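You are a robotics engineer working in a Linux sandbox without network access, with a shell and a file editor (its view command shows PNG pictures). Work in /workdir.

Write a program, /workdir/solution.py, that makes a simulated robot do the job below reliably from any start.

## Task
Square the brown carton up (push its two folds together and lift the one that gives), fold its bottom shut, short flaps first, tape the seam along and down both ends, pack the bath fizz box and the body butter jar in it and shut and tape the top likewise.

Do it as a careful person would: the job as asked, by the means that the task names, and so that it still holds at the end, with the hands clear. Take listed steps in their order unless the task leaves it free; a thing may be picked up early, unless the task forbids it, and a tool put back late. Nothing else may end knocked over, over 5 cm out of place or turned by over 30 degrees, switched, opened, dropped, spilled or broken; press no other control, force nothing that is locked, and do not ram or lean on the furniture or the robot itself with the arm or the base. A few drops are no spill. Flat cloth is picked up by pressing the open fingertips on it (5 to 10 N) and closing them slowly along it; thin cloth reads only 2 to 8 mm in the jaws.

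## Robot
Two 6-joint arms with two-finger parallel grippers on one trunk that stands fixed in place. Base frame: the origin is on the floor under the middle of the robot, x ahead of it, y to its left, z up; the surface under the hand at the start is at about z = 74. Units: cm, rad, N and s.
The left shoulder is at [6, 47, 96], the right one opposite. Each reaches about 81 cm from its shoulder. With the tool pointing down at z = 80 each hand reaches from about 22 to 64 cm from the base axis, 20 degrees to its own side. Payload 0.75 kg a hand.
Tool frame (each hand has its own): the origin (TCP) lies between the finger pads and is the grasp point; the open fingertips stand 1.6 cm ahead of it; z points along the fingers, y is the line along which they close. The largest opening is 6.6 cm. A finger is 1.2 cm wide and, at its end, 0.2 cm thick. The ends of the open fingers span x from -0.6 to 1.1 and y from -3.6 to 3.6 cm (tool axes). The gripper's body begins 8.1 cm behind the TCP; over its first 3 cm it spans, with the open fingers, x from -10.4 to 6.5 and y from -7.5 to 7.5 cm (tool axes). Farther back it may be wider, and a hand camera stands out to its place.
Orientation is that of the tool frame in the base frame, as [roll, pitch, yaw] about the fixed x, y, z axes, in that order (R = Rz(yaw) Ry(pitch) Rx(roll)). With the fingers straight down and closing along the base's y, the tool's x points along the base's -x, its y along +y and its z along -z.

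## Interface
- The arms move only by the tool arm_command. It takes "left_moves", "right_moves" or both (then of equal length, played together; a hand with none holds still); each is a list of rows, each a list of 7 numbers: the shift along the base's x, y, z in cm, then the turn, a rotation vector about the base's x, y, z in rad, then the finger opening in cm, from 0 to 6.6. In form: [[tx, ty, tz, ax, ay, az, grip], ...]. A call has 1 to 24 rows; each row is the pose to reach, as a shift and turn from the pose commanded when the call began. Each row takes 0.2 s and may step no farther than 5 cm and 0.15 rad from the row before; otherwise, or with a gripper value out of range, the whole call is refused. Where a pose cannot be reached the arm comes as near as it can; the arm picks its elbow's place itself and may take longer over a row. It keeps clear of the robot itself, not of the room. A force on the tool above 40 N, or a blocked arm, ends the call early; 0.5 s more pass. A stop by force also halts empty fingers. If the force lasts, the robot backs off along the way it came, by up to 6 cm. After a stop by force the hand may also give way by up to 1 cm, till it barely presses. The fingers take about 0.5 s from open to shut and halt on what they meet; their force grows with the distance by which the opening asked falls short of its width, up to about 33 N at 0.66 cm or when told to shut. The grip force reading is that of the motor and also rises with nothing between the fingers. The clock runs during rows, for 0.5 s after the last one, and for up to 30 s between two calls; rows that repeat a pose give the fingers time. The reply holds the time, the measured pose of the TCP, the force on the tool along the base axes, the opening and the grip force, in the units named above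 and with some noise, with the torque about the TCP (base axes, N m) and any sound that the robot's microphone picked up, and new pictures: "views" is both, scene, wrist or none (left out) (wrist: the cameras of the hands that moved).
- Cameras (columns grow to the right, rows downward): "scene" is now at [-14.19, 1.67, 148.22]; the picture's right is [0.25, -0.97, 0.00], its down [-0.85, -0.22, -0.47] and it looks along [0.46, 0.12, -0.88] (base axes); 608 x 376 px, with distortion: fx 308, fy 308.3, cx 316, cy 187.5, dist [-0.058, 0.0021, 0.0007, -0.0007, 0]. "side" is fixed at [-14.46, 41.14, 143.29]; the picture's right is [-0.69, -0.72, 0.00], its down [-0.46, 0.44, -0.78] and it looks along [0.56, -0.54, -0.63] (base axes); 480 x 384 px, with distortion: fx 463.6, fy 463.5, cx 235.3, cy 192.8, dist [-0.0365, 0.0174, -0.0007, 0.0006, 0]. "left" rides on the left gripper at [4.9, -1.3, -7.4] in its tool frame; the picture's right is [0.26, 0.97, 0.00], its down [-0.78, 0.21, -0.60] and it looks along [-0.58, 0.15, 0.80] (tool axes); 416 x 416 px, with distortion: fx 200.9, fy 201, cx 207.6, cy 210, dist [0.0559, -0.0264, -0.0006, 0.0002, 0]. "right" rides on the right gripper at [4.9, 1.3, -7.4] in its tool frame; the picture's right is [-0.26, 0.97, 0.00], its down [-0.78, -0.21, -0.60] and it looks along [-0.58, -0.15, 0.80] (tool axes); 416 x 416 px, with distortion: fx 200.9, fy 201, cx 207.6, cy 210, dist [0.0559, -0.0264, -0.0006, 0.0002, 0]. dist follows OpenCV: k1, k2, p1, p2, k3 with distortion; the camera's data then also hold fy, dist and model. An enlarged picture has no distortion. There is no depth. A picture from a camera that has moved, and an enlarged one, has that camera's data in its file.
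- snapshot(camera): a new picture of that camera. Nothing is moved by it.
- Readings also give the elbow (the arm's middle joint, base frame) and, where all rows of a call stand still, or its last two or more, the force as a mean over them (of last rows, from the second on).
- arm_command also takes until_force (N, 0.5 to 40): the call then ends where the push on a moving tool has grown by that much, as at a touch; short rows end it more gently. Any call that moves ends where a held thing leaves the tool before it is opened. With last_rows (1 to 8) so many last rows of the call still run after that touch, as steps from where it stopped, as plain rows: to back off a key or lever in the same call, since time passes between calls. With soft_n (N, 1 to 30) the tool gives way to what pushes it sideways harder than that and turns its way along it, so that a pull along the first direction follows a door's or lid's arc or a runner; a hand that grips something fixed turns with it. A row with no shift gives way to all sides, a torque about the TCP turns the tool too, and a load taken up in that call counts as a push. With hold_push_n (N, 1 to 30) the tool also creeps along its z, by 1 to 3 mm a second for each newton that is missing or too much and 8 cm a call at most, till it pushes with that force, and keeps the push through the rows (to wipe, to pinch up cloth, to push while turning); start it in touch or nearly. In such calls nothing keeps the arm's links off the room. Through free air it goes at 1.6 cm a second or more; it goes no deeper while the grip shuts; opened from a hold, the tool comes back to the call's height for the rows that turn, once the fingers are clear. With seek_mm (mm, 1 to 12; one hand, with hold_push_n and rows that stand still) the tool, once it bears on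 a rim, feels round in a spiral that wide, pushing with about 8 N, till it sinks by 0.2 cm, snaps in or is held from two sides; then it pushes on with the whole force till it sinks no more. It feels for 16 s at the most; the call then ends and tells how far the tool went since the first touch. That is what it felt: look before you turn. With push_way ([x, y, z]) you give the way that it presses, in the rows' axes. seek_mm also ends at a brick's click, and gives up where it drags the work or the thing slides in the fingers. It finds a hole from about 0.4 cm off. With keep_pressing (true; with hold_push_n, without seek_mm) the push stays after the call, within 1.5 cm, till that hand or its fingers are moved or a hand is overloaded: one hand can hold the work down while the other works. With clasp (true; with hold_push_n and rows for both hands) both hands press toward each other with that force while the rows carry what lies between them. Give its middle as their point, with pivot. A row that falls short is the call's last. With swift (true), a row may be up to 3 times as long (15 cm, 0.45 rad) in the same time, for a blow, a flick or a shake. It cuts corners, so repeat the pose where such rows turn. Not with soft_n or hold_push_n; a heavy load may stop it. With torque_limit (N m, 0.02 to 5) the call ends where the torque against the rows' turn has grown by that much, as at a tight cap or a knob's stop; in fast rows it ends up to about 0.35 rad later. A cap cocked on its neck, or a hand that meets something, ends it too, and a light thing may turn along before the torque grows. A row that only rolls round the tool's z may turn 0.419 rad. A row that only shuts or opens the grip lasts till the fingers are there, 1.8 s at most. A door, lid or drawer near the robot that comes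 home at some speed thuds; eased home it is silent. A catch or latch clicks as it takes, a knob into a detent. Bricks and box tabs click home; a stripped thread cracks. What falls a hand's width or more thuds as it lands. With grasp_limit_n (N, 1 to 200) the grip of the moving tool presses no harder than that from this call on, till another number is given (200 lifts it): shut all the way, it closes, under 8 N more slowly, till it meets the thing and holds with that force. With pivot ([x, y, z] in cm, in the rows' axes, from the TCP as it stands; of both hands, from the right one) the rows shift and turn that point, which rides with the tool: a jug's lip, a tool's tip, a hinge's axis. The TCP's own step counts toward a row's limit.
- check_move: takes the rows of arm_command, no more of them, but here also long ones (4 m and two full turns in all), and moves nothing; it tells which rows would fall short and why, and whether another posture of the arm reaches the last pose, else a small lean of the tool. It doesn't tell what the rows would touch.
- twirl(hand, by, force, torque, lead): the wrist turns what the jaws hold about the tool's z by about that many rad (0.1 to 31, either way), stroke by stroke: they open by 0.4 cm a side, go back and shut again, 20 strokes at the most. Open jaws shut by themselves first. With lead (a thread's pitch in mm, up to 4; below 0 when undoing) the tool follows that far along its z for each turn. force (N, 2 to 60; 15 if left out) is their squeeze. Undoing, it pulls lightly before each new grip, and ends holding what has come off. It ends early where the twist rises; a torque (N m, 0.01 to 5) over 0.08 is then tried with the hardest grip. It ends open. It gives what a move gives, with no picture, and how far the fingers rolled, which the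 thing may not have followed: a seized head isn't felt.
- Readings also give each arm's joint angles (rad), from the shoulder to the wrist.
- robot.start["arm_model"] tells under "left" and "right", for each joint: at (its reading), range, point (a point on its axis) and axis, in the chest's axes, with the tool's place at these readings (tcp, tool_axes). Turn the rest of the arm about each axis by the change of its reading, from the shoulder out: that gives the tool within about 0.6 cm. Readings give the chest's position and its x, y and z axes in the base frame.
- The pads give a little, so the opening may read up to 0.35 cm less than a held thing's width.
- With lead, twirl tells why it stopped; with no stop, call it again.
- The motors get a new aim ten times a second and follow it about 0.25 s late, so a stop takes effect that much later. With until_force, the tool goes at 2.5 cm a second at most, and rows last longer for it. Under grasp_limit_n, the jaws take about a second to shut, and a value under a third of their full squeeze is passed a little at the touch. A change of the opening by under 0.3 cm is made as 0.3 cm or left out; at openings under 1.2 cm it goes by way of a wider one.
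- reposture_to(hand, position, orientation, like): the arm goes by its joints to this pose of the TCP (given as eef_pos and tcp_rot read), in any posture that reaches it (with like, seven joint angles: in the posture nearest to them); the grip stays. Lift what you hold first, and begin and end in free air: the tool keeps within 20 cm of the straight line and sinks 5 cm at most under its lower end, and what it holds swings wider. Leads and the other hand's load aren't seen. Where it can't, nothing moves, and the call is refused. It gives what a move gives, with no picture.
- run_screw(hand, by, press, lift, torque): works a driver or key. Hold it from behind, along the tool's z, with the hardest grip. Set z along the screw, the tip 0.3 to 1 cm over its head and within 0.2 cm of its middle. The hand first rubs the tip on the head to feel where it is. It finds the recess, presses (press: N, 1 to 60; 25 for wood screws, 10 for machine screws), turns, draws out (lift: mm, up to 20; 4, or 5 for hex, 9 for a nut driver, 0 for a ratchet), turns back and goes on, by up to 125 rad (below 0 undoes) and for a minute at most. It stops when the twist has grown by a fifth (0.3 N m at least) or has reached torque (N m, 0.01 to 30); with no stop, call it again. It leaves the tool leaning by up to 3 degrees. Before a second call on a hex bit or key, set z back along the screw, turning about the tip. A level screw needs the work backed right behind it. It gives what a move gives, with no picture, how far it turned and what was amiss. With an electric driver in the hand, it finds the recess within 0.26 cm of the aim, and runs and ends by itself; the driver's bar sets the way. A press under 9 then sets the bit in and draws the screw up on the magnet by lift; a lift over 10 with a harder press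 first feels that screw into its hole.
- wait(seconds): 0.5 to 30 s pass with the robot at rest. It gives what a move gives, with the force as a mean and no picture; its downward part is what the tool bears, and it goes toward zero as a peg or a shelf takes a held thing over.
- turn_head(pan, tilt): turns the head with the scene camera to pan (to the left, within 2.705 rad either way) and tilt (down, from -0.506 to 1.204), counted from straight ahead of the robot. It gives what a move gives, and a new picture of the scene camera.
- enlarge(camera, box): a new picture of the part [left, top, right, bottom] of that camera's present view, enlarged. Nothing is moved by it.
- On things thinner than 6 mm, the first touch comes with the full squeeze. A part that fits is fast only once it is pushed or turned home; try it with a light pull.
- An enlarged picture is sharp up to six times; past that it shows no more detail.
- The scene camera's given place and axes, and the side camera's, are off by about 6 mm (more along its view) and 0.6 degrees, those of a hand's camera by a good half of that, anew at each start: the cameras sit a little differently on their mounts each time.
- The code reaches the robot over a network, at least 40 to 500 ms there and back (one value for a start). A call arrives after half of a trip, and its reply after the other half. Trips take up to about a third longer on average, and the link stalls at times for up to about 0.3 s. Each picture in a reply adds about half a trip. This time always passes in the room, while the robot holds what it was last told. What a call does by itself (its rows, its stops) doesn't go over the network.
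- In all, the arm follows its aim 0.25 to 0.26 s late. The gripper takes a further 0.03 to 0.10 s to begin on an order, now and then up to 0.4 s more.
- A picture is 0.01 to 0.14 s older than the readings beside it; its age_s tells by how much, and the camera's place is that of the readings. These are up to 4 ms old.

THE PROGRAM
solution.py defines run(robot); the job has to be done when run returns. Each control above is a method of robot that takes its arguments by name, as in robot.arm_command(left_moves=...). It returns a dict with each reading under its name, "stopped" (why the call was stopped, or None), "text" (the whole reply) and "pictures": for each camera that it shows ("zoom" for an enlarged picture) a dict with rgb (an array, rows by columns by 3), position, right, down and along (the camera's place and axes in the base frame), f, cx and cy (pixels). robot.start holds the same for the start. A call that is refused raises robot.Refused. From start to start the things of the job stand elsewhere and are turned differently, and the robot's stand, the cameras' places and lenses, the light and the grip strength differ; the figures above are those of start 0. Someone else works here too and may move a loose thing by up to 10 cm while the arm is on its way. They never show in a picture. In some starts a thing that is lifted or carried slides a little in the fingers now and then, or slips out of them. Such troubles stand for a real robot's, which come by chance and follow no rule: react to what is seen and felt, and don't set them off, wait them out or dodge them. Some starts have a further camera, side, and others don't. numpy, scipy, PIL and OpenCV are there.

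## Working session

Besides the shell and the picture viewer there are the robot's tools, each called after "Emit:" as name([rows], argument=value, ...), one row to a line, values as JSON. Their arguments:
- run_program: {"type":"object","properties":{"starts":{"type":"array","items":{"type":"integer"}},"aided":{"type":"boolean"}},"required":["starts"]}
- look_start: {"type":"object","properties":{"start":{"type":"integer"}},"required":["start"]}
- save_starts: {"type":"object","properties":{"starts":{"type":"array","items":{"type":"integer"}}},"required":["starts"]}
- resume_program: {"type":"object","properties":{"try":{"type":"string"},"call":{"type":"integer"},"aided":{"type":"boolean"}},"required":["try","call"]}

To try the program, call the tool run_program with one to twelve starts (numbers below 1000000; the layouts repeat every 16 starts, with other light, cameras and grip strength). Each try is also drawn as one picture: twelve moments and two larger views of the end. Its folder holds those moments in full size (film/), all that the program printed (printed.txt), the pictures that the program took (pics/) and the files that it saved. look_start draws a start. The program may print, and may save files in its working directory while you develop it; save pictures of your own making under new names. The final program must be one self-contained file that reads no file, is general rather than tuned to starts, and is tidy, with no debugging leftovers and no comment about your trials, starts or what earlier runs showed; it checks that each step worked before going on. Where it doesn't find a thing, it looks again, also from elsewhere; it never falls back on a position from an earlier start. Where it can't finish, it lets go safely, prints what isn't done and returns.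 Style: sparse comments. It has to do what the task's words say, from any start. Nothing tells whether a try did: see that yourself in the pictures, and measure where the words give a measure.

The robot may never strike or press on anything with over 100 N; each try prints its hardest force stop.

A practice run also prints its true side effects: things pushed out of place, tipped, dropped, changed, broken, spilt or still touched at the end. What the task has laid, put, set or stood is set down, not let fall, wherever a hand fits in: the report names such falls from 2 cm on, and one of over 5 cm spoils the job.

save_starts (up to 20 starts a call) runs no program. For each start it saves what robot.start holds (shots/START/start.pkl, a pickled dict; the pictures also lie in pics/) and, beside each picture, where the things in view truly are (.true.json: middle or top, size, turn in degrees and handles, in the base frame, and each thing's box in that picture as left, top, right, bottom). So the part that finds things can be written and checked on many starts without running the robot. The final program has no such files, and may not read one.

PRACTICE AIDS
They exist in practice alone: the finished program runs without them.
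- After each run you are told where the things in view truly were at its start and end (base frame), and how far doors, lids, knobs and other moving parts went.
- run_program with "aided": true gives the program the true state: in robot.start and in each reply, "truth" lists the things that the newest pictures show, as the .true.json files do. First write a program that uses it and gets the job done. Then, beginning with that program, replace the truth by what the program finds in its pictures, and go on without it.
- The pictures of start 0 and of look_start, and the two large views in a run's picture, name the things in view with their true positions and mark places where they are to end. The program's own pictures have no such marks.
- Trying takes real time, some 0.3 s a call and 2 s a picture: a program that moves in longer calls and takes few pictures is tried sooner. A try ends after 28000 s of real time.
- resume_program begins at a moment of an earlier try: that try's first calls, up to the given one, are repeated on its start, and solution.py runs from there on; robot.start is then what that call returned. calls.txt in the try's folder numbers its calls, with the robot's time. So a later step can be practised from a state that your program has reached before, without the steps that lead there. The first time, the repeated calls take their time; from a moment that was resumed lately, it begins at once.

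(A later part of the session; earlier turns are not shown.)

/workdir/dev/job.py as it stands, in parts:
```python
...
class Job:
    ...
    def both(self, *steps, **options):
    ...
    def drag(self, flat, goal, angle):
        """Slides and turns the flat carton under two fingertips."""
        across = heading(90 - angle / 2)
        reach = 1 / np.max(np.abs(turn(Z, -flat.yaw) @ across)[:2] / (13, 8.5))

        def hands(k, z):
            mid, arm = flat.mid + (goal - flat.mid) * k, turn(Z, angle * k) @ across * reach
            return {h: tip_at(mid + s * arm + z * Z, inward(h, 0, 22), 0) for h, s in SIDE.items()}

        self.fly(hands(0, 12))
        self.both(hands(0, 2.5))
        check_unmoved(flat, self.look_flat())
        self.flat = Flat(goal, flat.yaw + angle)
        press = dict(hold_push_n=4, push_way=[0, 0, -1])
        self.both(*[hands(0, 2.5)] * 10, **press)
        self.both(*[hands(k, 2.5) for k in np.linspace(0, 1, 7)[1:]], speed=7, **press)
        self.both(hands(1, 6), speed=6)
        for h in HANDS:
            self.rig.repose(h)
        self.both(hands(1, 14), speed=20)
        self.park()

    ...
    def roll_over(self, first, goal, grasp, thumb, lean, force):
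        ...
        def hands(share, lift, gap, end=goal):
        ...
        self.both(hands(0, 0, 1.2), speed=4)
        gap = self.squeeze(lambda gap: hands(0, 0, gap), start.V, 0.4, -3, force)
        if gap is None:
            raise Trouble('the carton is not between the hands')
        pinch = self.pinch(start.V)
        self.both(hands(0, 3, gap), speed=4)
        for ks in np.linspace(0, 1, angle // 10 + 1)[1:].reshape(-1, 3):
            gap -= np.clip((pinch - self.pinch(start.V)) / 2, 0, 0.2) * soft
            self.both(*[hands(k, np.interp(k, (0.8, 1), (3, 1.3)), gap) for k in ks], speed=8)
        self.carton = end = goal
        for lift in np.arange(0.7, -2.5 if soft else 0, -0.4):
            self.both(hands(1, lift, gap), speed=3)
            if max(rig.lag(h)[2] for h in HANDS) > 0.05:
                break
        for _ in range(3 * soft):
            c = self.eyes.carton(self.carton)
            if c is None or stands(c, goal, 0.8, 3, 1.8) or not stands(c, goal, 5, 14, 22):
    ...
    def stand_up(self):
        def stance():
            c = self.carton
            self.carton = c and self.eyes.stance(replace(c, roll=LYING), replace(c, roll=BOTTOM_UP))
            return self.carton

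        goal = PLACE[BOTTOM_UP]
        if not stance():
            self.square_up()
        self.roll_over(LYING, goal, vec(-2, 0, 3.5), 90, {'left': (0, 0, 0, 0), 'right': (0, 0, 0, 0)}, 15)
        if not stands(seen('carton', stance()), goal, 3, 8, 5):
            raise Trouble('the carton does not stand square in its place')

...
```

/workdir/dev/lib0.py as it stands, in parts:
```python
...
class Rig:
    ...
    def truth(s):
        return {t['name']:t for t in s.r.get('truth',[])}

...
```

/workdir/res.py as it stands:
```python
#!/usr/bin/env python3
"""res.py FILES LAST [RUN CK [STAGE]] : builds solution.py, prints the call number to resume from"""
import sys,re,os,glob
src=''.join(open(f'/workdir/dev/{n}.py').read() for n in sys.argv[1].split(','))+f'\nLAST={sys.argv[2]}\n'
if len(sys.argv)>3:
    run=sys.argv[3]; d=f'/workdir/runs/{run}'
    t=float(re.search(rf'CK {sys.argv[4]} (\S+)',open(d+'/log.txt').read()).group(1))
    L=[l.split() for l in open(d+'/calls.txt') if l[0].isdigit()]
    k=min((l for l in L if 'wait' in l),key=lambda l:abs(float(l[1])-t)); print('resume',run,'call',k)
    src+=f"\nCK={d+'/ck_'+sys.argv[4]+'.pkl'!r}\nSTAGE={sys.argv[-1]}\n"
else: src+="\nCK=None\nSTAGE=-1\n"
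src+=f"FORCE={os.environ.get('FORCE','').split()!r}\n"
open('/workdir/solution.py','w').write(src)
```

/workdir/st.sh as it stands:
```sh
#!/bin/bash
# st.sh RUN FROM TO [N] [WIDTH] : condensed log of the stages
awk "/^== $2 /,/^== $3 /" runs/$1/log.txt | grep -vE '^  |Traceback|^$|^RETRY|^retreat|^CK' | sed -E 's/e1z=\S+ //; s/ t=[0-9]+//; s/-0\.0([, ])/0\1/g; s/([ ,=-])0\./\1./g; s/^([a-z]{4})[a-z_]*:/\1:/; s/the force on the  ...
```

```bash
cd /workdir && ./st.sh 072_start18 7 8 80 170
```

```text
== 7 turn_over
SEE carton turn_over:9 29,-2,-2,0,90,90,90,90 err .2,-.1,-.1,-2.4 F-0,-0,0,nan
SEE stance turn_over:9 29,-2,-2,0,90,90,90,90 err .2,-.1,-.1,-2.4 F-0,-0,0,nan
SEE taped turn_over:9 True err 
SEE carton pin:4 29,-2,-2,0,88,85,90,90 err .2,-.1,-.1,-2.4 F-3,-5,0,0
pin:5 c=28.6,-2.3 y-1 th=92 F[90 90 90 90] | l -6.3,-.3,9.7 e=.0,-.3,.0 F=-2,16,-3 
pin:6 c=28.6,-2.3 y-1 th=92 F[90 90 90 90] | l -6.3,-.4,9.7 e=.0,-.5,.0 F=2,-20,3 
pin:7 c=28.6,-2.5 y-2 th=92 F[90 90 90 90] | l -6.6,-.2,.4 e=-.2,-.4,.6 F=-1,-4,11 
bear:3 c=28.6,-2.7 y-2 th=92 F[90 90 90 90] | l -6.5,-.1,.3 e=-.2,-.5,1.2 F=-2,0,13 
SEE carton pin:10 29,-3,-2,0,90,90,90,90 err 0,0,-.3,-2.4 F-0,-0,0,0
make:6 c=31.2,-2.6 y-1 th=92 F[90 90 90 -] | l -6.4,-.1,.4 e=-.5,-.5,1.3 F=-7,12,10 
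SEE carton pin:2 31,-3,-1,0,89,90,90,90 err .3,0,-.6,-2.4 F-1,-0,0,nan
SEE carton pin:10 31,-3,-1,0,90,90,90,90 err .3,0,-.5,-2.4 F-0,-0,0,nan
make:6 c=32.1,-2.6 y-0 th=92 F[90 90 90 90] | l -6.4,-.2,.4 e=-.6,-.6,1.3 F=-7,9,12 
SEE carton pin:2 32,-3,-1,0,89,90,90,90 err .3,0,-.4,-2.4 F-2,-0,0,0
SEE carton pin:10 32,-3,-1,0,90,90,90,90 err .3,0,-.6,-2.4 F-0,-0,0,0
roll:21 c=31.9,-2.3 y-1 th=92 F[90 90 90 90] | l 17.5,19.4,18.1 e=-.1,0,-.3 F=-1,-3,5 | r 20.2,-50.8,11.2 e=-.2,.1,-.1 F=1,1,6 
roll:21 c=31.9,-2.3 y-1 th=92 F[90 90 90 90] | l .3,15.0,8.8 e=-.2,.1,-.3 F=-0,-2,2 | r .3,-15.3,9.0 e=-.3,0,-.1 F=2,2,3 
SEE carton roll_over:22 32,-2,-1,0,90,90,90,90 err .3,0,.1,-2.4 F-0,-0,0,0
roll:23 c=31.9,-2.3 y-1 th=92 F[90 90 90 90] | l .5,11.2,-4.6 e=0,-.2,.3 F=-7,6,5 | r .8,-11.7,-4.8 e=.2,.0,.1 F=-6,-3,6 
roll:24 c=31.9,-2.3 y-1 th=92 F[90 90 90 90] | l .3,11.2,-5.1 e=-.2,-.1,-.2 F=1,-3,4 | r .5,-11.8,-5.2 e=0,.0,-.3 F=7,1,-9 
roll:25 c=31.9,-2.3 y-1 th=92 F[90 90 90 90] | l .6,9.1,-5.2 e=.1,0,-.3 F=-8,7,4 | r .7,-9.4,-4.9 e=.2,.1,.0 F=-6,-4,6 
sque:3 c=31.9,-2.3 y0 th=92 F[90 90 90 90] | l 1.0,8.5,-5.5 e=.3,.2,-.6 F=-6,11,5 | r .7,-8.8,-4.8 e=.4,-.1,.1 F=-6,-11,7 
sque:3 c=32.0,-2.3 y1 th=92 F[90 90 90 90] | l 1.2,8.5,-5.6 e=.4,.4,-.7 F=-8,15,5 | r .7,-8.7,-4.8 e=.6,-.2,.1 F=-6,-13,6 
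sque:3 c=32.1,-2.3 y3 th=92 F[90 90 90 90] | l 1.3,8.4,-5.8 e=.4,.6,-.9 F=-9,19,5 | r .6,-8.7,-4.8 e=.8,-.4,.1 F=-7,-18,8 
sque:3 c=32.1,-2.3 y2 th=92 F[90 90 90 90] | l 1.3,8.4,-5.9 e=.4,.9,-1.0 F=-9,21,5 | r .7,-8.7,-4.9 e=.9,-.5,.0 F=-8,-21,10 
roll:30 c=31.5,-2.3,87.2 y5 th=92 F[90 90 90 90] pitch=-82 | l 2.2,8.3,-3.0 e=.4,.8,-1.0 F=-2,13,-10 | r .7,-8.7,-2.2 e=.6,-.5,-.3 F=7,-8,-8 
roll:33 c=31.6,-3.0,90.7 y1 th=92 F[90 90 90 90] pitch=-71 | l 1.7,8.4,1.2 e=.3,.7,-.8 F=-2,12,-9 | r 1.1,-8.5,1.7 e=.8,-.7,-.4 F=8,-10,-8 
roll:33 c=31.6,-3.2,90.5 y170 th=92 pitch=-43 | l 34.1,5.0,91.0 e=.6,.8,-.8 F=-9,19,3 | r 32.1,-11.6,91.4 e=.4,-.4,-.5 F=3,-11,3 
roll:33 c=31.8,-3.7,86.3 y164 th=92 pitch=-11 | l 35.2,4.4,87.2 e=.8,.7,-.6 F=-8,15,5 | r 32.1,-12.0,87.8 e=.4,-.2,0 F=2,-10,5 
roll:33 c=31.9,-4.5,85.8 y162 th=92 pitch=3 | l 35.8,3.7,88.3 e=.5,.6,-.9 F=-8,12,2 | r 32.2,-12.6,88.8 e=.2,-.3,-.3 F=3,-4,-12 
roll:33 c=32.9,-4.4,85.2 y167 th=92 pitch=7 | l 37.1,3.4,86.0 e=.5,1.1,-.9 F=-9,16,4 | r 33.1,-12.9,87.5 e=.6,-.1,.6 F=-11,-13,11 
roll:33 c=33.6,-4.9,85.0 y164 th=92 | l 39.7,2.6,81.5 e=1.6,.9,.7 F=-6,20,13 | r 33.8,-13.7,81.5 e=.7,-.2,.7 F=-8,-13,12 
roll:36 c=33.6,-5.0,84.9 y164 th=92 | l 39.7,2.3,81.3 e=1.7,.6,1.1 F=-4,19,16 | r 33.8,-13.8,80.7 e=.7,-.4,.5 F=-11,-14,15 
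roll:47 c=33.2,-5.3,84.9 y165 th=92 | l 38.7,4.8,80.2 e=-.3,.0,.0 F=10,-9,-7 | r 32.1,-16.6,80.1 e=0,0,-.1 F=5,4,-11 
roll:48 c=33.2,-5.3,84.9 y165 th=92 | l 40.0,8.7,95.5 e=-.2,.1,.0 F=-1,-0,-7 | r 30.9,-20.1,95.5 e=.1,.3,0 F=-1,-1,-8 
roll:49 c=33.2,-5.3,84.9 y165 th=92 | l 51.5,2.7,112.0 e=-.2,-.2,-.1 F=13,-8,-0 | r 44.7,-26.3,98.9 e=-.1,0,.1 F=2,-3,-6 
roll:49 c=33.2,-5.3,84.9 y165 th=92 | l 27.8,20.0,106.0 e=-.2,0,.6 F=9,-10,4 | r 27.9,-28.5,105.5 e=-.2,.1,.1 F=1,0,-6 
SEE carton turn_over:14 33,-5,-14,0,90,90,90,90 err .1,.1,-179.0,-1.7 F90,90,90,90 WRONG ROLL
SEE stance turn_over:14 33,-5,-14,0,90,90,90,90 err .1,.1,-179.0,-1.7 F90,90,90,90 WRONG ROLL
Trouble: the carton does not stand top up
SEE carton turn_over:9 33,-5,-14,0,90,90,90,90 err .1,.1,-179.0,-1.7 F90,90,90,90 WRONG ROLL
SEE stance turn_over:9 33,-5,-14,0,90,90,90,90 err .1,.1,-179.0,-1.7 F90,90,90,90 WRONG ROLL
roll:21 c=33.2,-5.3,84.9 y165 th=92 | l 52.9,13.9,109.1 e=-.1,-.1,-.2 F=-2,0,3 | r 43.3,-29.1,97.8 e=-.2,0,-.2 F=0,1,5 
roll:21 c=33.2,-5.3,84.9 y165 th=92 | l 36.3,9.8,99.0 e=.2,.0,.1 F=1,-2,3 | r 29.1,-19.4,99.0 e=.4,-.1,.2 F=2,2,5 
SEE carton roll_over:22 33,-5,-14,0,90,90,90,90 err .2,.1,-178.8,-1.7 F90,90,90,90 WRONG ROLL
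roll:23 c=33.2,-5.3,84.9 y165 th=92 | l 35.4,6.3,84.8 e=.1,0,.0 F=-8,6,4 | r 29.8,-15.7,85.0 e=.3,.2,.2 F=-1,-4,8 
roll:24 c=33.2,-5.3,84.9 y165 th=92 | l 35.3,6.4,84.7 e=0,.0,-.1 F=2,-3,3 | r 29.6,-15.9,84.8 e=.0,.1,-.1 F=3,4,2 
roll:25 c=33.2,-5.3,84.9 y165 th=92 | l 34.7,4.1,84.8 e=.0,0,-.1 F=-9,7,5 | r 30.2,-13.7,84.6 e=.1,.0,-.3 F=-4,-4,-8 
sque:3 c=33.2,-5.3,84.9 y165 th=92 | l 34.6,3.3,84.8 e=.0,0,0 F=-8,7,4 | r 30.3,-13.0,84.6 e=0,-.1,-.3 F=-4,-4,-9 
sque:3 c=33.8,-5.7,84.9 y159 th=92 | l 34.7,3.2,84.7 e=.2,.0,-.2 F=-8,8,4 | r 30.3,-12.8,84.6 e=-.1,-.1,-.3 F=-5,-6,-8 
sque:3 c=33.9,-5.7,84.9 y159 th=92 | l 34.8,3.2,84.6 e=.4,.2,-.3 F=-7,12,4 | r 30.4,-12.7,84.5 e=-.1,-.2,-.3 F=-7,-11,-5 
sque:3 c=34.0,-5.6,84.9 y158 th=92 | l 35.0,3.3,84.5 e=.7,.5,-.3 F=-6,15,5 | r 30.4,-12.6,84.6 e=-.1,-.2,-.3 F=-8,-15,-4 
sque:3 c=34.1,-5.5,84.9 y158 th=92 | l 35.3,3.4,84.5 e=.9,.8,-.4 F=-6,17,5 | r 30.5,-12.4,84.6 e=0,-.3,-.3 F=-8,-18,-3 
sque:3 c=34.1,-5.4,84.9 y158 th=92 | l 35.4,3.4,84.4 e=1.1,1.0,-.4 F=-4,20,4 | r 30.5,-12.3,84.6 e=0,-.4,-.3 F=-10,-20,-3 
roll:30 c=34.0,-5.3,87.1 y157 th=92 | l 35.4,3.5,87.5 e=1.1,1.1,-.4 F=15,3,-9 | r 30.3,-12.2,87.0 e=-.2,-.2,-.8 F=-0,-10,-14 
roll:33 c=34.2,-5.5,87.0 y157 th=92 pitch=14 | l 35.7,3.3,88.3 e=.9,1.0,-.5 F=2,10,-9 | r 30.9,-12.5,88.2 e=0,-.4,-.7 F=-1,-7,-13 
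roll:33 c=34.5,-5.7,86.3 y155 th=92 pitch=24 | l 36.3,3.1,88.5 e=1.0,1.1,-.6 F=-7,16,3 | r 31.4,-12.7,88.6 e=.1,-.4,-.5 F=-2,-4,-11 
roll:33 c=34.9,-5.5,85.8 y160 th=92 pitch=31 | l 36.8,3.1,87.8 e=.9,1.2,-.7 F=-8,18,2 | r 32.2,-12.9,88.6 e=.5,-.4,.0 F=-8,-14,-5 
roll:33 c=35.3,-5.4,84.7 y163 th=92 pitch=42 | l 37.8,2.9,86.5 e=1.2,1.3,-.6 F=-8,20,3 | r 33.1,-13.3,87.6 e=.9,-.6,.4 F=-9,-19,13 
roll:33 c=32.5,-4.9,81.0 y-15 th=92 F[1 1 1 1] pitch=78 | l 3.7,8.7,1.8 e=1.1,1.1,-.6 F=-8,18,3 | r 2.3,-8.0,1.8 e=0,-.4,-.6 F=-8,-12,7 
roll:33 c=32.5,-4.5 y-17 th=92 F[1 1 1 1] | l 4.0,8.4,-2.1 e=1.0,1.0,-.4 F=-8,18,3 | r 3.2,-8.3,-2.1 e=-.1,-.4,-.5 F=-8,-10,8 
roll:36 c=32.5,-4.6 y-18 th=92 F[1 1 1 1] | l 4.1,8.5,-2.6 e=1.0,.9,-.4 F=-2,14,4 | r 3.4,-8.3,-2.9 e=0,-.5,-.7 F=-9,-12,8 
roll:36 c=32.5,-4.6 y-18 th=92 F[1 1 1 1] | l 4.2,8.5,-2.9 e=1.1,.8,-.3 F=2,11,4 | r 3.4,-8.3,-3.2 e=0,-.5,-.6 F=-9,-12,8 
roll:47 c=32.5,-4.7 y-18 th=92 F[1 1 1 1] | l 3.4,11.0,-2.6 e=.0,.1,.0 F=11,-9,-7 | r 3.2,-11.4,-2.5 e=-.1,.0,.1 F=4,4,-11 
roll:48 c=32.5,-4.7 y-18 th=92 F[1 1 1 1] | l 3.3,14.8,13.3 e=-.1,-.1,.2 F=-0,-0,-7 | r 3.1,-15.6,12.9 e=-.2,-.2,-.1 F=-2,-0,-8 
roll:49 c=32.5,-4.7 y-18 th=92 F[1 1 1 1] | l 15.9,13.1,29.8 e=0,.0,.0 F=14,-9,-0 | r 18.4,-16.8,16.5 e=.0,0,.1 F=2,-3,-5 
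roll:49 c=32.5,-4.7 y-18 th=92 F[1 1 1 1] | l -12.1,22.2,23.3 e=-.3,.2,.3 F=9,-9,4 | r 3.1,-24.1,23.4 e=.0,.1,.3 F=0,0,-7 
SEE carton turn_over:14 32,-5,-17,0,90,90,90,90 err .0,-.1,.6,-1.7 F89,89,89,89 WRONG ROLL
SEE stance turn_over:14 32,-5,-17,0,90,90,90,90 err .0,-.1,.6,-1.7 F89,89,89,89 WRONG ROLL
SEE taped turn_over:14 False err 
```

View /workdir/runs/072_start18/film.png

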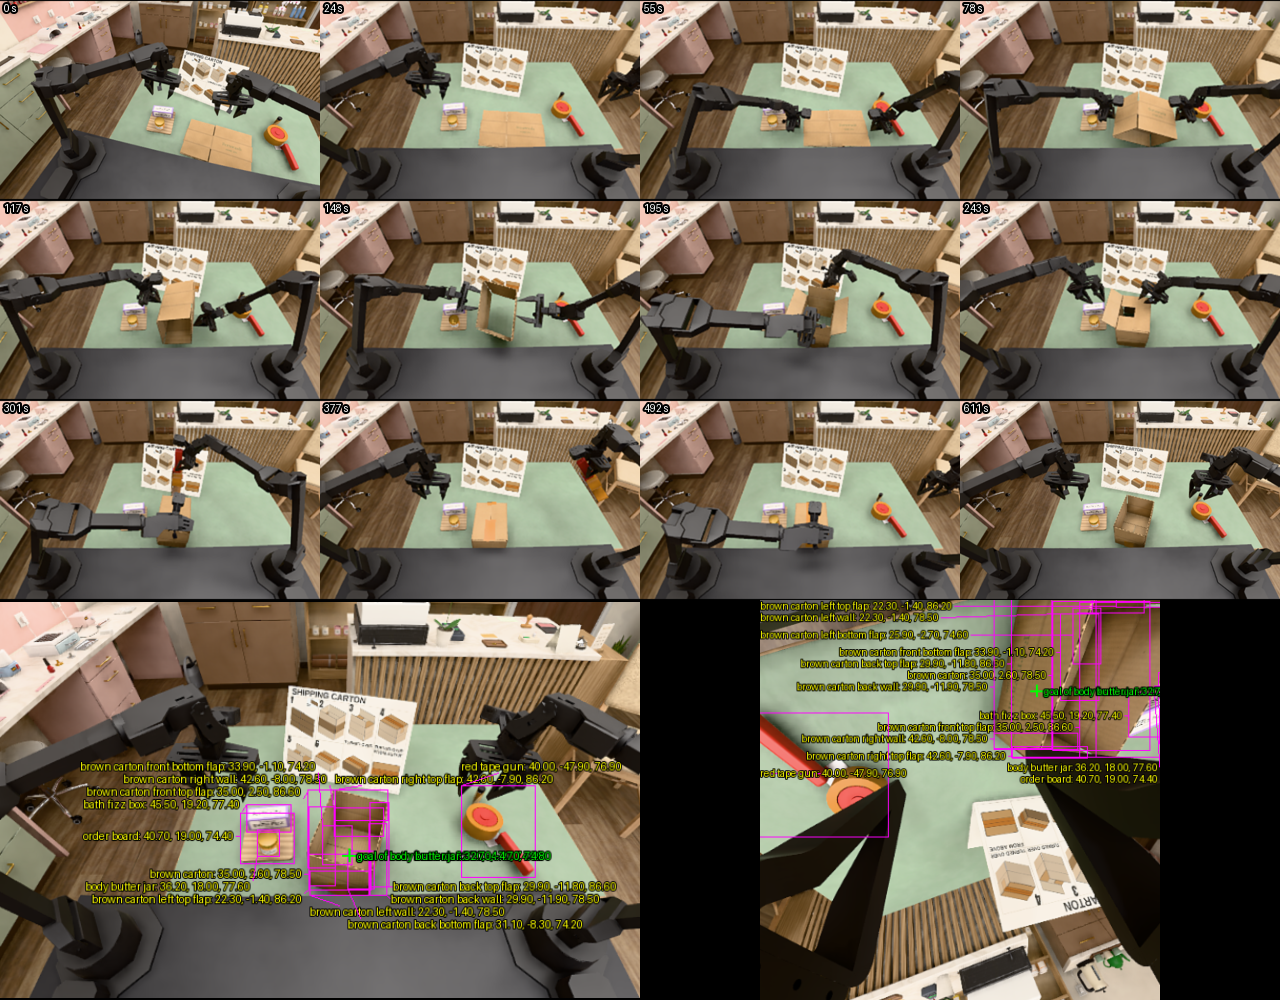

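```bash
cd /workdir && cat > gm.py <<'E'
#!/usr/bin/env python3
"""gm.py RUN.. : when goods, board, leaflet moved"""
import sys,glob,json,numpy as np
for d in sys.argv[1:]:
  for f in sorted(glob.glob(f'/workdir/runs/{d}*/truth.jsonl')):
    last={}; out=[]
    for l in open(f):
        r=json.loads(l)
        for t in r['truth'] or []:
            n=t['name']
            if n in('bath fizz box','body butter jar','order board','carton leaflet'):
                p=np.array(t['centre'])
                if n in last and np.linalg.norm(p-last[n])>0.35 and r['tag'][:4] not in('pick','pack','rele'): out.append(f"{r['t']:.0f}s {r['tag']} {n[-5:]} {np.round(p-last[n],1).tolist()}")
                if n not in last or np.linalg.norm(p-last[n])>0.35: last[n]=p
        if r['tag'].startswith('pick'): break
    print(f.split('/')[3],' | '.join(out))
E
chmod +x gm.py; ./gm.py 068 069 072
python3 - <<'E'
s=open('/workdir/dev/job.py').read()
a="np.interp(k, (0.8, 1), (3, 1.3)), gap) for k in ks], speed=8)"
assert a in s
s=s.replace("            self.both(*[hands(k, "+a,"""            lifts = np.interp(ks, (0.3, 0.5, 0.8, 1), (3, 3 if soft else 7, 3, 1.3))
            self.both(*[hands(k, lift, gap) for k, lift in zip(ks, lifts)], speed=8)""")
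open('/workdir/dev/job.py','w').write(s)
E
./res.py core,things,stub,job,hooks 99; for n in 0 2 6; do python3 dev/mock.py $n | tail -1; grep -c CLAMP /tmp/mock_start$n/log.txt; done
```

```text
068_start16 
068_start19 
068_start21 
068_start22 450s roll_over:24 z box [0.0, -0.4, 0.3] | 451s roll_over:25 z box [-0.4, -0.9, 0.6] | 452s squeeze:3 z box [0.0, -0.4, 0.0] | 454s squeeze:3 z box [-0.1, 0.5, 0.0] | 455s squeeze:3 z box [-0.4, 1.8, -0.9]
068_start26 
068_start28 
069_start18 142s roll_over:25 r jar [-0.2, -0.8, 0.0] | 560s roll_over:33 r jar [0.1, -0.3, 1.1] | 562s retreat:-764 r jar [-2.0, 2.3, -1.1] | 607s roll_over:33 r jar [0.1, -0.4, 0.0] | 610s roll_over:33 r jar [0.7, -0.9, 0.0] | 613s retreat:-764 z box [0.9, 0.0, 0.0] | 661s roll_over:33 r jar [0.2, -0.5, 0.0] | 662s roll_over:33 r jar [-0.1, -0.5, 0.0]
069_start20 
069_start22 
069_start23 
069_start24 
069_start27 
069_start29 
069_start30 
072_start18 
right qmin [-0.39 -0.42  1.   -2.83 -1.66 -2.79] qmax [2.   0.86 2.65 1.99 1.66 3.  ]
0
right qmin [-0.39 -0.42  1.02 -2.83 -1.66 -2.79] qmax [2.   0.85 2.65 1.99 1.66 3.  ]
0
right qmin [-0.39 -0.42  1.   -2.83 -1.66 -2.79] qmax [2.   0.86 2.66 2.02 1.67 3.  ]
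3
```

```bash
cd /workdir && cat dev/vision.py
```

```text
PLATE = vec(-24, 17.77, 60.36, 83.3)


def backproject(cam, pixel, z):
    """Where the ray through a pixel meets a level plane."""
    xy = (np.asarray(pixel, float) - (cam['cx'], cam['cy'])) / cam['f']
    xy = xy / (1 + cam.get('dist', [0])[0] * np.sum(xy ** 2, -1, keepdims=True))
    ray = cam['along'] + xy[..., :1] * cam['right'] + xy[..., 1:] * cam['down']
    return cam['position'] + ray * (z - cam['position'][2]) / np.minimum(ray[..., 2:], -0.01)


def remounted(cam, error, head):
    """The camera as it truly sits, given its mount's error in the axes of the head's picture."""
    C = np.column_stack([head['right'], head['down'], head['along']])
    R = expm(C @ error[3:] / 100)
    return {**cam, 'position': cam['position'] + C @ error[:3], **{k: R @ cam[k] for k in ('right', 'down', 'along')}}


def plate_edges(plate):
    """Points on the free edges of the plate that the arms stand on, with the outward direction."""
    rear, front, side, top = plate
    points = [((front, y, top), X) for y in np.linspace(-34, 34, 50)]
    points += [((rear, s * y, top), -X) for y in np.linspace(10, 55, 25) for s in (1, -1)]
    points += [((x, s * side, top), s * Y) for x in np.linspace(-21, -2, 25) for s in (1, -1)]
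    return np.array(points, float).transpose(1, 0, 2)


def edge_marks(cam, seen_from, reach):
    """Where the plate's colour ends, searched across each expected edge."""
    points, out = plate_edges(PLATE)
    pixels = project(seen_from, points)
    along = project(seen_from, points + np.cross(Z, out)) - pixels
    normals = along[:, ::-1] * (-1, 1) / np.linalg.norm(along, axis=1, keepdims=True)
    normals *= np.sign(np.sum(normals * (project(seen_from, points + out) - pixels), 1, keepdims=True))
    steps = np.arange(-reach - 2, reach + 2.1, 0.25)
    grid = (pixels[:, None] + steps[:, None] * normals[:, None]).astype(np.float32)
    strips = cv2.remap(cv2.GaussianBlur(cam['rgb'].astype(np.float32), (0, 0), 0.6), grid, None, cv2.INTER_LINEAR)
    change = np.linalg.norm(strips - strips[:, :8].mean(1, keepdims=True), axis=2)
    slope = np.maximum(change[:, 6:] - change[:, :-6], 0) * (np.maximum.accumulate(change, 1)[:, :-6] < 22)
    peak = slope ** 4
    marks = pixels + normals * (peak @ steps[3:-3] / (peak.sum(1) + 1e-9))[:, None]
    inside = np.all((grid > 2) & (grid < vec(*cam['rgb'].shape[1::-1]) - 3), axis=(1, 2))
    return marks, normals, inside & (slope.max(1) > 18) & ((points - cam['position']) @ cam['along'] > 20)


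def mount_error(pictures):
    error, points = np.zeros(6), plate_edges(PLATE)[0]
    for reach in (12, 4):
        found = [edge_marks(cam, remounted(cam, error, cam), reach) for cam in pictures]

        def misses(e):
            return np.concatenate([np.sum((project(remounted(cam, e, cam), points) - marks) * normals, 1)[good]
                                   for cam, (marks, normals, good) in zip(pictures, found)] + [e / 5])

        error = least_squares(misses, error, loss='soft_l1', f_scale=0.3).x
    return error, np.median(np.abs(misses(error)))


def ramp(x, edge, width):
    return np.clip((x - edge) / width, -1, 1)


def log_colours(rgb):
    return np.log(cv2.GaussianBlur(rgb.astype(np.float32), (0, 0), 0.9) + 6)


def table_colour(cam):
    """The colour of the table, which is the least red thing there, as this camera sees it."""
    points = np.array([(x, y, TABLE) for x in range(22, 57) for y in range(-45, 36)])
    u, v = project(cam, points[(points - cam['position']) @ cam['along'] > 15]).astype(int).T
    inside = (u >= 0) & (v >= 0) & (u < cam['rgb'].shape[1]) & (v < cam['rgb'].shape[0])
    logs = log_colours(cam['rgb'])[v[inside], u[inside]]
    logs = logs[logs[:, 1] > np.median(logs[:, 1]) - 0.4]
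    red = logs[:, 0] - logs[:, 1]
    return np.median(logs[red < np.percentile(red, 15) + 0.05], axis=0)


class Picture:
    """Compares models, which are lists of (material, corners of a convex part), with a picture."""

    def __init__(self, cam, table):
        self.cam = cam
        r, g, b = np.moveaxis(log_colours(cam['rgb']) - table, 2, 0)
        red, yellow, light = r - g, g - b, np.maximum(np.maximum(r, b) - 0.15, g)
        warm = np.minimum(ramp(red, 0.16, 0.05), ramp(yellow, 0, 0.05))
        scarlet = np.minimum(ramp(red - 0.6 * np.maximum(yellow, 0), 0.5, 0.1), ramp(yellow, -0.27, 0.05))
        lit = yellow + 0.3 * np.minimum(light, 0)
        gold = np.minimum(np.minimum(warm, -scarlet), np.maximum(ramp(lit - red / 4, 0.35, 0.08), ramp(lit - red, 0.02, 0.05)))
        pale = np.minimum(np.minimum(ramp(red - yellow, 0.13, 0.05), -ramp(yellow, 0.01, 0.04)), -scarlet)
        robot = (light < -0.4) & (pale > -0.5) & (red < 0.3) | (light < -1.7)

        def rating(shows, hides):
            """1 where a pixel shows the material, 0 where it shows what may hide it, else down to -1."""
            return np.where(robot | hides, 0, shows).astype(np.float32)

        self.light, self.hue = light, np.dstack([red, yellow])
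        self.rating = {'card': rating(warm, scarlet > 0),
                       'red': rating(scarlet, False),
                       'tape': rating(np.maximum(gold, np.minimum(warm, -0.15)), scarlet > 0),
                       'jar': rating(np.maximum(gold, np.minimum(np.maximum(warm, pale), -0.3)), False),
                       'box': rating(pale, gold > 0)}

    def cover(self, model, grown=1.0):
        """The ratings of the pixels that the model covers; later parts hide earlier ones."""
        pixels = project(self.cam, np.concatenate([corners for _, corners in model]))
        pixels += (grown - 1) * (pixels - pixels.mean(0))
        size = self.cam['rgb'].shape[1::-1]
        low, high = (np.clip(edge, 0, size).astype(int) for edge in (pixels.min(0), pixels.max(0) + 2))
        if np.any(high <= low):
            return np.zeros(0)
        canvas, materials = np.zeros((high - low)[::-1], np.uint8), list(self.rating)
        pixels = np.clip((pixels - low) * 16, -1e5, 1e5).astype(np.int32)
        for material, corners in model:
            part, pixels = pixels[:len(corners)], pixels[len(corners):]
            cv2.fillConvexPoly(canvas, cv2.convexHull(part), materials.index(material) + 1 if material else 0, shift=4)
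        return np.concatenate([self.rating[m][low[1]:high[1], low[0]:high[0]][canvas == materials.index(m) + 1]
                               for m in {m for m, _ in model if m}])

    def fit(self, model, start, spread, trust=15, rounds=24):
        """Evolves the model's parameters to the best match, drawn to `start` by `trust`."""
        scale = np.diag(spread)[:, np.nonzero(spread)[0]]
        rng, at, shape = np.random.default_rng(0), np.zeros(scale.shape[1]), np.eye(scale.shape[1])

        def score(x):
            return self.cover(model(*(start + scale @ x))).sum() - trust * x @ x

        for _ in range(rounds):
            steps = rng.standard_normal((12 + 3 * len(at), len(at))) @ shape.T
            steps = np.r_[steps, -steps]
            best = steps[np.argsort([-score(at + step) for step in steps])[:len(steps) // 5]]
            at += best.mean(0)
            shape = np.linalg.cholesky(0.4 * shape @ shape.T + 0.6 * best.T @ best / len(best))
        return start + scale @ at

    def match(self, model):
        """The shares of the model's outline that the picture bears out and denies, and of its fringe that looks alike."""
        inner, outer = self.cover(model), self.cover(model, 1.25)
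        shown = np.sum(inner > 0.5)
        return vec(shown, np.sum(inner < -0.7), (np.sum(outer > 0.5) - shown) / 0.56) / max(len(inner), 1)

    def sample(self, values, points):
        pixels = project(self.cam, points).astype(np.float32)
        return cv2.remap(values, pixels, None, cv2.INTER_LINEAR, borderMode=cv2.BORDER_REPLICATE)

    def blobs(self, material, z, width, rightmost=-70):
        """Middles of the patches of a material on the table that are at least so many cm wide, largest first."""
        points = backproject(self.cam, np.dstack(np.indices(self.light.shape)[::-1]), z)
        green = (np.abs(self.hue).max(2) < 0.05) & np.all(np.abs(points[..., :2] - (37, -12)) < (21, 58), 2)
        green = cv2.erode(green.astype(np.uint8), np.ones((5, 5)))
        if not green.any():
            return []
        table = cv2.fillConvexPoly(green, cv2.convexHull(cv2.findNonZero(green)), 1)
        kernel = np.ones((int(width * self.cam['f'] / 100),) * 2)
        mask = cv2.morphologyEx(table * (self.rating[material] > 0) * (points[..., 1] > rightmost), cv2.MORPH_CLOSE, kernel)
        n, labels = cv2.connectedComponents(cv2.morphologyEx(mask, cv2.MORPH_OPEN, kernel))
        return [patch.mean(0) for patch in sorted((points[labels == k] for k in range(1, n)), key=len, reverse=True)]


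def block(xs, ys, zs):
    return np.array([(x, y, z) for x in xs for y in ys for z in zs], float)


def drum(x, y, radius, zs):
    return np.array([(x, y, z) + radius * heading(a) for a in range(0, 360, 15) for z in zs])


def placed(model, p, R):
    return [(material, p + corners @ R.T) for material, corners in model]


GOODS = {'box': (block((-6.25, 6.25), (-2.4, 2.4), (-5, 0)), 5.0), 'jar': (drum(0, 0, 2.8, (-5.4, 0)), 5.4)}
GUN = [(None, np.r_[drum(12.9, 2.6, 5.6, (-2.7,)), block((4, 24), (-3, 2), (-2.7,))]),
       ('red', block((-5.9, 6.8), (-1, 1.2), (-1.55, 1.55))),
       ('tape', np.r_[block((17.7,), (5.1,), (-2.4, 2.4)), block((22.4,), (-4,), (-2.4, 2.4))]),
       ('tape', drum(23.5, -3.4, 1.2, (-2.4, 2.4))),
       ('tape', drum(12.9, 2.6, 5.4, (-2.4, 2.4))),
       ('red', drum(12.9, 2.6, 3.6, (2.4,)))]


def gun_model(p, R, eye):
    return placed(GUN if (eye - p) @ R[:, 2] > 0 else GUN[1:-1] + GUN[:1], p, R)


def good_model(name):
    return lambda x, y, yaw, top: placed([(name, GOODS[name][0])], vec(x, y, top), turn(Z, yaw))


def flat_model(x, y, yaw, rise):
    low = block((-18.1, 3), (-11.7, 11.7), (0.2,))
    high = block((-3, 18.1), (-11.7, 11.7), (0.8 + max(rise, 0),))
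    return placed([('card', np.r_[low, high, high - (0, 0, 0.6)])], vec(x, y, TABLE), turn(Z, yaw))


def carton_model(c):
    if c.roll in (LYING, ON_END):
        long, short, tube = turn(c.U, c.skew) @ Z, c.V, c.U
        mid = c.mid + (10.68 * long[2] + 0.2) * Z
    else:
        long, short, tube = c.U, heading(c.yaw + 90 + c.skew), Z
        mid = c.at(0, 0, -3.9)
    model = []
    for out, along, angle, (far, half, hinge) in zip((short, -short, long, -long), (long, long, short, short), c.flaps,
                                                     2 * [(7.85, 10.7, 4.3)] + 2 * [(10.85, 7.7, 3.9)]):
        wall, ends = mid + far * out, np.array([[-half], [half]]) * along
        inside, up = swept(angle, 7.6, 0)
        foot, crease = wall - (4.5 if c.roll == TOP_UP else hinge + 7.6) * tube, wall + hinge * tube
        tip = crease - (inside + 0.15) * out + up * tube
        model += [('card', np.r_[foot + ends, crease + ends]), ('card', np.r_[crease + 0.97 * ends, tip + 0.97 * ends])]
    if c.roll == TOP_UP:
        model.append(('card', c.mid + block((-10.7, 10.7), (-7.7, 7.7), (0.6,)) @ np.array([long, short, tube])))
    return model


def carton_family(guess, loose=OPEN):
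    """Cartons like the guess: how to make one from its parameters, their start and their spread."""
    def carton(x, y, yaw, skew, *flaps):
        return Carton(vec(x, y, TABLE), yaw, guess.roll, skew, flaps)

    soft = guess.roll != TOP_UP and guess.flaps[2] < 45
    return carton, vec(*guess.mid[:2], guess.yaw, guess.skew * soft, *guess.flaps), vec(1.5, 1.5, 6, 6 * soft, *loose)


class Eyes:
    """Finds the things of the job with the head's camera. What is not found comes back as None."""

    def __init__(self, rig):
        self.rig = rig
        self.error = self.table = self.head = self.last = None

    def shot(self, reply, name):
        return self.rig.take(reply)['pictures'][name]

    def turn_head(self, pan=0.0, tilt=0.85):
        self.head = self.shot(self.rig.robot.turn_head(pan=pan, tilt=tilt), 'scene')
        return self.head

    def calibrate(self):
        self.error = mount_error([self.turn_head(pan, 1.2) for pan in (0.7, -0.7, 0.0)] + [self.turn_head()])[0]
        self.table = {'scene': table_colour(self.head),
                      'left': table_colour(self.shot(self.rig.robot.snapshot(camera='left'), 'left'))}

    def picture(self, cam):
        return Picture(remounted(cam, self.error, self.head), self.table['scene'])

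    def zoom(self, point, half):
        size = vec(*self.head['rgb'].shape[1::-1])
        half = min(half * self.head['f'] / ((point - self.head['position']) @ self.head['along']), size[1] / 2)
        mid = np.clip(project(self.head, point), half, size - half)
        box = np.r_[mid - half, mid + half].astype(int).tolist()
        return self.picture(self.shot(self.rig.robot.enlarge(camera='scene', box=box), 'zoom'))

    def find(self, model, guess, spread, yaws, limits, patch):
        """Fits a model, whose parameters begin with x, y and yaw: at the guess, anywhere, and with the head turned."""
        def best(picture, starts, scale, *options):
            fits = [picture.fit(model, start, np.multiply(spread, scale), *options) for start in starts]
            return sorted(fits, key=lambda found: -picture.cover(model(*found)).sum())

        def turned(start):
            return [vec(*start[:2], start[2] + yaw, *guess[3:]) for yaw in yaws]

        def refine(start):
            corners = np.concatenate([part for _, part in model(*start)])
            self.last = picture = self.zoom((corners.min(0) + corners.max(0)) / 2, 9 + np.ptp(corners, axis=0).max() / 2.5)
            found = picture.fit(model, start, spread)
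            if np.linalg.norm(found[:2] - start[:2]) > 2.5 or abs(found[2] - start[2]) > 10 or not fits(found):
                found = best(picture, turned(found), 1.5, 4)[0]
            return found if fits(found) else None

        def fits(found):
            shown, denied, fringe = self.last.match(model(*found))
            return shown > limits[0] and denied < limits[1] and fringe < 0.35

        found = None if np.isnan(guess[0]) else refine(guess)
        for pan in (0.0, 0.35, -0.35):
            if found is None:
                whole = self.picture(self.turn_head(pan))
                for blob in whole.blobs(*patch)[:4]:
                    if found is None:
                        rough = np.r_[2, 2, 2, np.zeros(len(guess) - 3)]
                        found = refine(best(whole, turned(vec(*blob[:2], guess[2])), rough, 2, 9)[0])
                if pan:
                    self.turn_head()
        return found

    def flat(self, guess=None):
        start = vec(*guess.mid[:2], guess.yaw, 0) if guess else vec(np.nan, np.nan, 0, 0)
        found = self.find(flat_model, start, (2, 2, 8, 0.1), (0, 45, 90, 135), (0.5, 0.06), ('card', TABLE, 4))
        if found is None:
            return None
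        x, y, yaw, rise = found
        slots = [self.last.sample(self.last.light, vec(x, y, TABLE + 0.8 + max(rise, 0)) + (
            block(side * np.linspace(2, 4, 21), (-10, -8, -6, 6, 8, 10), (0,)) @ turn(Z, yaw).T).reshape(21, 6, 3))
                 for side in (-1, 1)]
        depths = [np.mean(np.median(s, 0) - s.min(0)) for s in slots]
        return Flat(vec(x, y, TABLE), wrap(yaw + 180 * (depths[1] > depths[0])))

    def carton(self, guess, loose=OPEN):
        """`loose` tells by how many degrees each flap may be off the guess."""
        carton, start, spread = carton_family(guess, loose)
        found = self.find(lambda *x: carton_model(carton(*x)), start, spread, (-60, -30, 0, 30, 60), (0.25, 0.13),
                          ('card', TABLE + 10, 4))
        return None if found is None else carton(*found)

    def stance(self, *guesses):
        """The carton, whichever of these ways it stands."""
        picture = self.zoom(guesses[0].mid + 9 * Z, 26)
        fits = [carton(*picture.fit(lambda *x: carton_model(carton(*x)), start, 2.5 * spread, 4))
                for carton, start, spread in map(carton_family, guesses)]
        fits.sort(key=lambda c: -picture.cover(carton_model(c)).sum())
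        return self.carton(fits[0]) or self.carton(fits[1])

    def gun(self, guess=None):
        """The gun on the table, as the place of its handle and its axes."""
        def pose(x, y, yaw):
            return vec(x, y, TABLE + 2.9), turn(Z, yaw)

        start = vec(*guess[0][:2], bearing(guess[1][:, 0])) if guess else vec(np.nan, np.nan, 0)
        found = self.find(lambda *x: placed(GUN, *pose(*x)), start, (1.5, 1.5, 8), range(0, 360, 45), (0.35, 0.12),
                          ('red', TABLE + 3.5, 1.5))
        return None if found is None else pose(*found)

    def gun_stays(self, gun):
        return self.zoom(gun[0] + gun[1] @ vec(9, 1.5, 0), 19).match(placed(GUN, *gun))[1] < 0.2

    def held_gun(self, p, R):
        """The gun in a hand at this pose, in the hand's axes."""
        def pose(*x):
            G = TIPPED @ expm(np.radians(x[3:]))
            return TIPPED @ x[:3] - G @ HELD_AT, G

        def model(*x):
            origin, G = pose(*x)
            return gun_model(p + R @ origin, R @ G, self.head['position'])

        picture = self.zoom(p + R @ TIPPED @ vec(5, 1.5, 0), 19)
        for wider in (1, 3):
            found = picture.fit(model, np.zeros(6), (wider, 0.3, 0.4 * wider, 2.5, 4 * wider, 2), 70)
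            shown, denied, _ = picture.match(model(*found))
            if shown > 0.3 and denied < 0.12:
                return pose(*found)

    def good(self, name, guess=None):
        height = GOODS[name][1]
        start = vec(*guess.top[:2], guess.yaw, guess.top[2]) if guess else vec(np.nan, np.nan, 0, TABLE + 0.9 + height)
        found = self.find(good_model(name), start, (0.8, 0.8, 8 * (name == 'box'), 0),
                          (0, 45, 90, 135) if name == 'box' else (0,), (0.25, 0.2), (name, TABLE + 4, 1.4, -25))
        return None if found is None else Good(vec(*found[:2], found[3]), found[2], height)

    def close_up(self, name, guess):
        """A thing under the left hand, placed as that hand reads places."""
        cam = self.shot(self.rig.robot.snapshot(camera='left'), 'left')
        picture, model = Picture(cam, self.table['left']), good_model(name)
        found = picture.fit(model, vec(*guess.top[:2], guess.yaw, guess.top[2]), (1, 1, 3 * (name == 'box'), 0.4), 100)
        shown, denied, _ = picture.match(model(*found))
        if shown > 0.35 and denied < 0.25 and np.linalg.norm(found[:2] - guess.top[:2]) < 2.5:
            return Good(vec(*found[:2], found[3]), found[2], guess.height)

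    def packed(self, name, c):
        """The thing where it shows inside the open carton."""
        picture, height = self.zoom(c.at(0, 0, 0), 21), GOODS[name][1]
        points = np.array([[c.at(u, v, -2.6) for u in np.arange(-3, 10, 0.5)] for v in np.arange(-6.5, 7, 0.5)])
        shown = (picture.sample(picture.rating[name], points) > 0) & (picture.sample(picture.light, points) > -0.3)
        if shown.sum() < 8:
            return None
        walls = [(None, corners) for _, corners in carton_model(c)[2:4] + carton_model(c)[6:8]]
        start = points[shown].mean(0) - 3 * c.U * (name == 'box')
        x, y, yaw, top = picture.fit(lambda *x: good_model(name)(*x) + walls,
                                     vec(*start[:2], c.yaw, TABLE + 0.7 + height), (1.5, 1, 4, 0), 5)
        return Good(vec(x, y, top), yaw, height)

    def taped(self, c):
        """Whether a strip shows on both sides of the seam and down the near end."""
        picture = self.zoom(c.at(0, 0, -3), 21)
        places = [(u, 0.8) for u in range(-9, 10, 2)] + [(-10.9, -1), (-10.9, -2)]
        hues = picture.sample(picture.hue, [[c.at(u, v, h) for v in (-0.6, 0.6, -6, -5, 5, 6)] for u, h in places])
        contrast = np.linalg.norm(hues[:, :2] - np.median(hues[:, 2:], 1, keepdims=True), axis=2)
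        return np.sum(contrast < 0.045) < 3 and contrast[-2:].min() > 0.1
```

```bash
cd /workdir && sed -i 's/vec(-2, 0, 3.5), 90/vec(-2, 0, 4.3), 90/' dev/job.py && sed -i 's/    return error, np.median(np.abs(misses(error)))/    return error/; s/+ \[self.turn_head()\])\[0\]/+ [self.turn_head()])/' dev/vision.py && ./res.py core,things,stub,job,hooks 99; for n in 2 6; do python3 dev/mock.py $n | tail -3; grep CLAMP /tmp/mock_start$n/log.txt; done
cat > fin.sh <<'E'
#!/bin/bash
cd /workdir; cat dev/core.py dev/things.py dev/vision.py dev/job.py > solution.py; python3 -c "import ast;ast.parse(open('solution.py').read())"; wc -l solution.py
E
chmod +x fin.sh; ./fin.sh
```

```text
calls 400 clock 741
left qmin [ 0.44 -0.09  0.69 -2.36 -1.41 -1.35] qmax [1.38 1.04 2.21 1.1  1.6  2.99]
right qmin [-0.39 -0.42  1.02 -2.83 -1.66 -2.79] qmax [2.   0.85 2.65 1.99 1.66 3.  ]
calls 412 clock 760
left qmin [ 0.44 -0.09  0.52 -2.36 -1.41 -1.35] qmax [1.38 1.14 2.21 1.12 1.64 2.99]
right qmin [-0.39 -0.42  1.   -2.83 -1.66 -2.79] qmax [2.   0.86 2.66 2.02 1.67 3.  ]
CLAMP pack:21 0.7 31,-10,85
CLAMP pack:22 0.2 30,-10,85
CLAMP pack:24 0.5 31,-10,85
1596 solution.py
```

Emit:
run_program(starts=[31])

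```text
start 31: the program ran to its end; ended at 726 s after 451 calls; force stops 6, the hardest at 49 N; side effects: none; picture: runs/073_start31/film.png
truly, at the start (base frame, cm): brown carton middle [41.4, -13.0, 74.2], turned -90.0 degrees; bath fizz box middle [46.4, 24.6, 77.4], turned -119.0 degrees; brown carton inside top [37.7, -13.0, 81.8], turned -90.0 degrees; body butter jar middle [38.6, 29.4, 77.6], turned -122.0 degrees; brown carton front bottom flap middle [33.3, -13.0, 74.2], turned to 0.0 degrees (shut 90.0, open 0.0); brown carton left bottom flap middle [33.7, -10.0, 74.8], turned to 0.0 degrees (shut 90.0, open 0.0); brown carton left wall middle [41.4, -10.0, 74.8], turned to 2.0 degrees (shut 90.0, open 0.0); brown carton back wall middle [41.4, -28.0, 75.1], turned to 178.0 degrees (shut 90.0, open 0.0); brown carton back bottom flap middle [33.3, -28.0, 75.1], turned to 0.0 degrees (shut 90.0, open 0.0); brown carton left top flap middle [49.2, -10.0, 74.8], turned to 0.0 degrees (shut 90.0, open 0.0); brown carton front top flap middle [49.6, -13.0, 74.2], turned to 0.0 degrees (shut 90.0, open 0.0); brown carton right bottom flap middle [33.7, -31.0, 74.4], turned to -0.0 degrees (shut 90.0, open 0.0); brown carton right wall middle [41.4, -31.0, 74.4], turned to 2.0 degrees (shut 90.0, open 0.0); brown carton back top flap middle [49.6, -28.0, 75.1], turned to 0.0 degrees (shut 90.0, open 0.0); order board middle [42.3, 27.1, 74.4], turned -122.0 degrees; brown carton right top flap middle [49.2, -31.0, 74.4], turned to -0.0 degrees (shut 90.0, open 0.0)
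truly, at the end (base frame, cm): brown carton middle [36.2, 5.8, 78.5], turned -7.0 degrees; bath fizz box middle [31.2, -4.0, 77.2], turned -10.0 degrees; brown carton inside top [35.2, -1.8, 74.8], turned -7.0 degrees; body butter jar middle [42.2, -1.2, 77.4], turned -164.0 degrees; brown carton front top flap middle [35.8, 2.9, 85.2], turned to 50.6 degrees (shut 90.0, open 0.0); brown carton left top flap middle [28.5, -0.9, 82.6], turned to 87.7 degrees (shut 90.0, open 0.0); red tape gun middle [45.8, -48.0, 76.9], turned 11.0 degrees; brown carton back top flap middle [34.9, -6.6, 85.3], turned to 48.4 degrees (shut 90.0, open 0.0); brown carton left wall middle [24.7, -0.5, 78.5], turned to 89.0 degrees (shut 90.0, open 0.0); brown carton right top flap middle [42.2, -2.7, 82.6], turned to 87.6 degrees (shut 90.0, open 0.0); order board middle [42.3, 27.1, 74.4], turned -122.0 degrees; brown carton front bottom flap middle [35.7, 2.0, 74.2], turned to 90.0 degrees (shut 90.0, open 0.0); brown carton left bottom flap middle [28.5, -0.9, 74.5], turned to 89.7 degrees (shut 90.0, open 0.0); brown carton right wall middle [45.9, -3.2, 78.5], turned to 89.0 degrees (shut 90.0, open 0.0); brown carton back wall middle [34.5, -9.5, 78.5], turned to 91.0 degrees (shut 90.0, open 0.0); brown carton right bottom flap middle [42.2, -2.7, 74.5], turned to 89.7 degrees (shut 90.0, open 0.0)
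truly, parts that move: brown carton front bottom flap turns from 90 (shut) to 0 (open) degrees: 0 at the start, -95.1 to 90.3 on the way, 90 at the end; brown carton left bottom flap turns from 90 (shut) to 0 (open) degrees: 0 at the start, 0 to 92.6 on the way, 89.7 at the end; brown carton left wall turns from 90 (shut) to 0 (open) degrees: 2 at the start, 2 to 135 on the way, 89 at the end; brown carton back wall turns from 90 (shut) to 0 (open) degrees: 178 at the start, 45 to 178 on the way, 91 at the end; brown carton back bottom flap turns from 90 (shut) to 0 (open) degrees: 0 at the start, -96.1 to 90.3 on the way, 90 at the end; brown carton left top flap turns from 90 (shut) to 0 (open) degrees: 0 at the start, -1.5 to 102.2 on the way, 87.7 at the end; brown carton front top flap turns from 90 (shut) to 0 (open) degrees: 0 at the start, -94 to 90.3 on the way, 50.6 at the end; brown carton right bottom flap turns from 90 (shut) to 0 (open) degrees: -0 at the start, -0 to 103.3 on the way, 89.7 at the end
Stopped: stopped in row 7 (right hand): the force on the tool passed its limit at 40 N (the readings are from after the stop); the commanded pose is now the measured one. Not done: tape the top, put the tape gun back
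```

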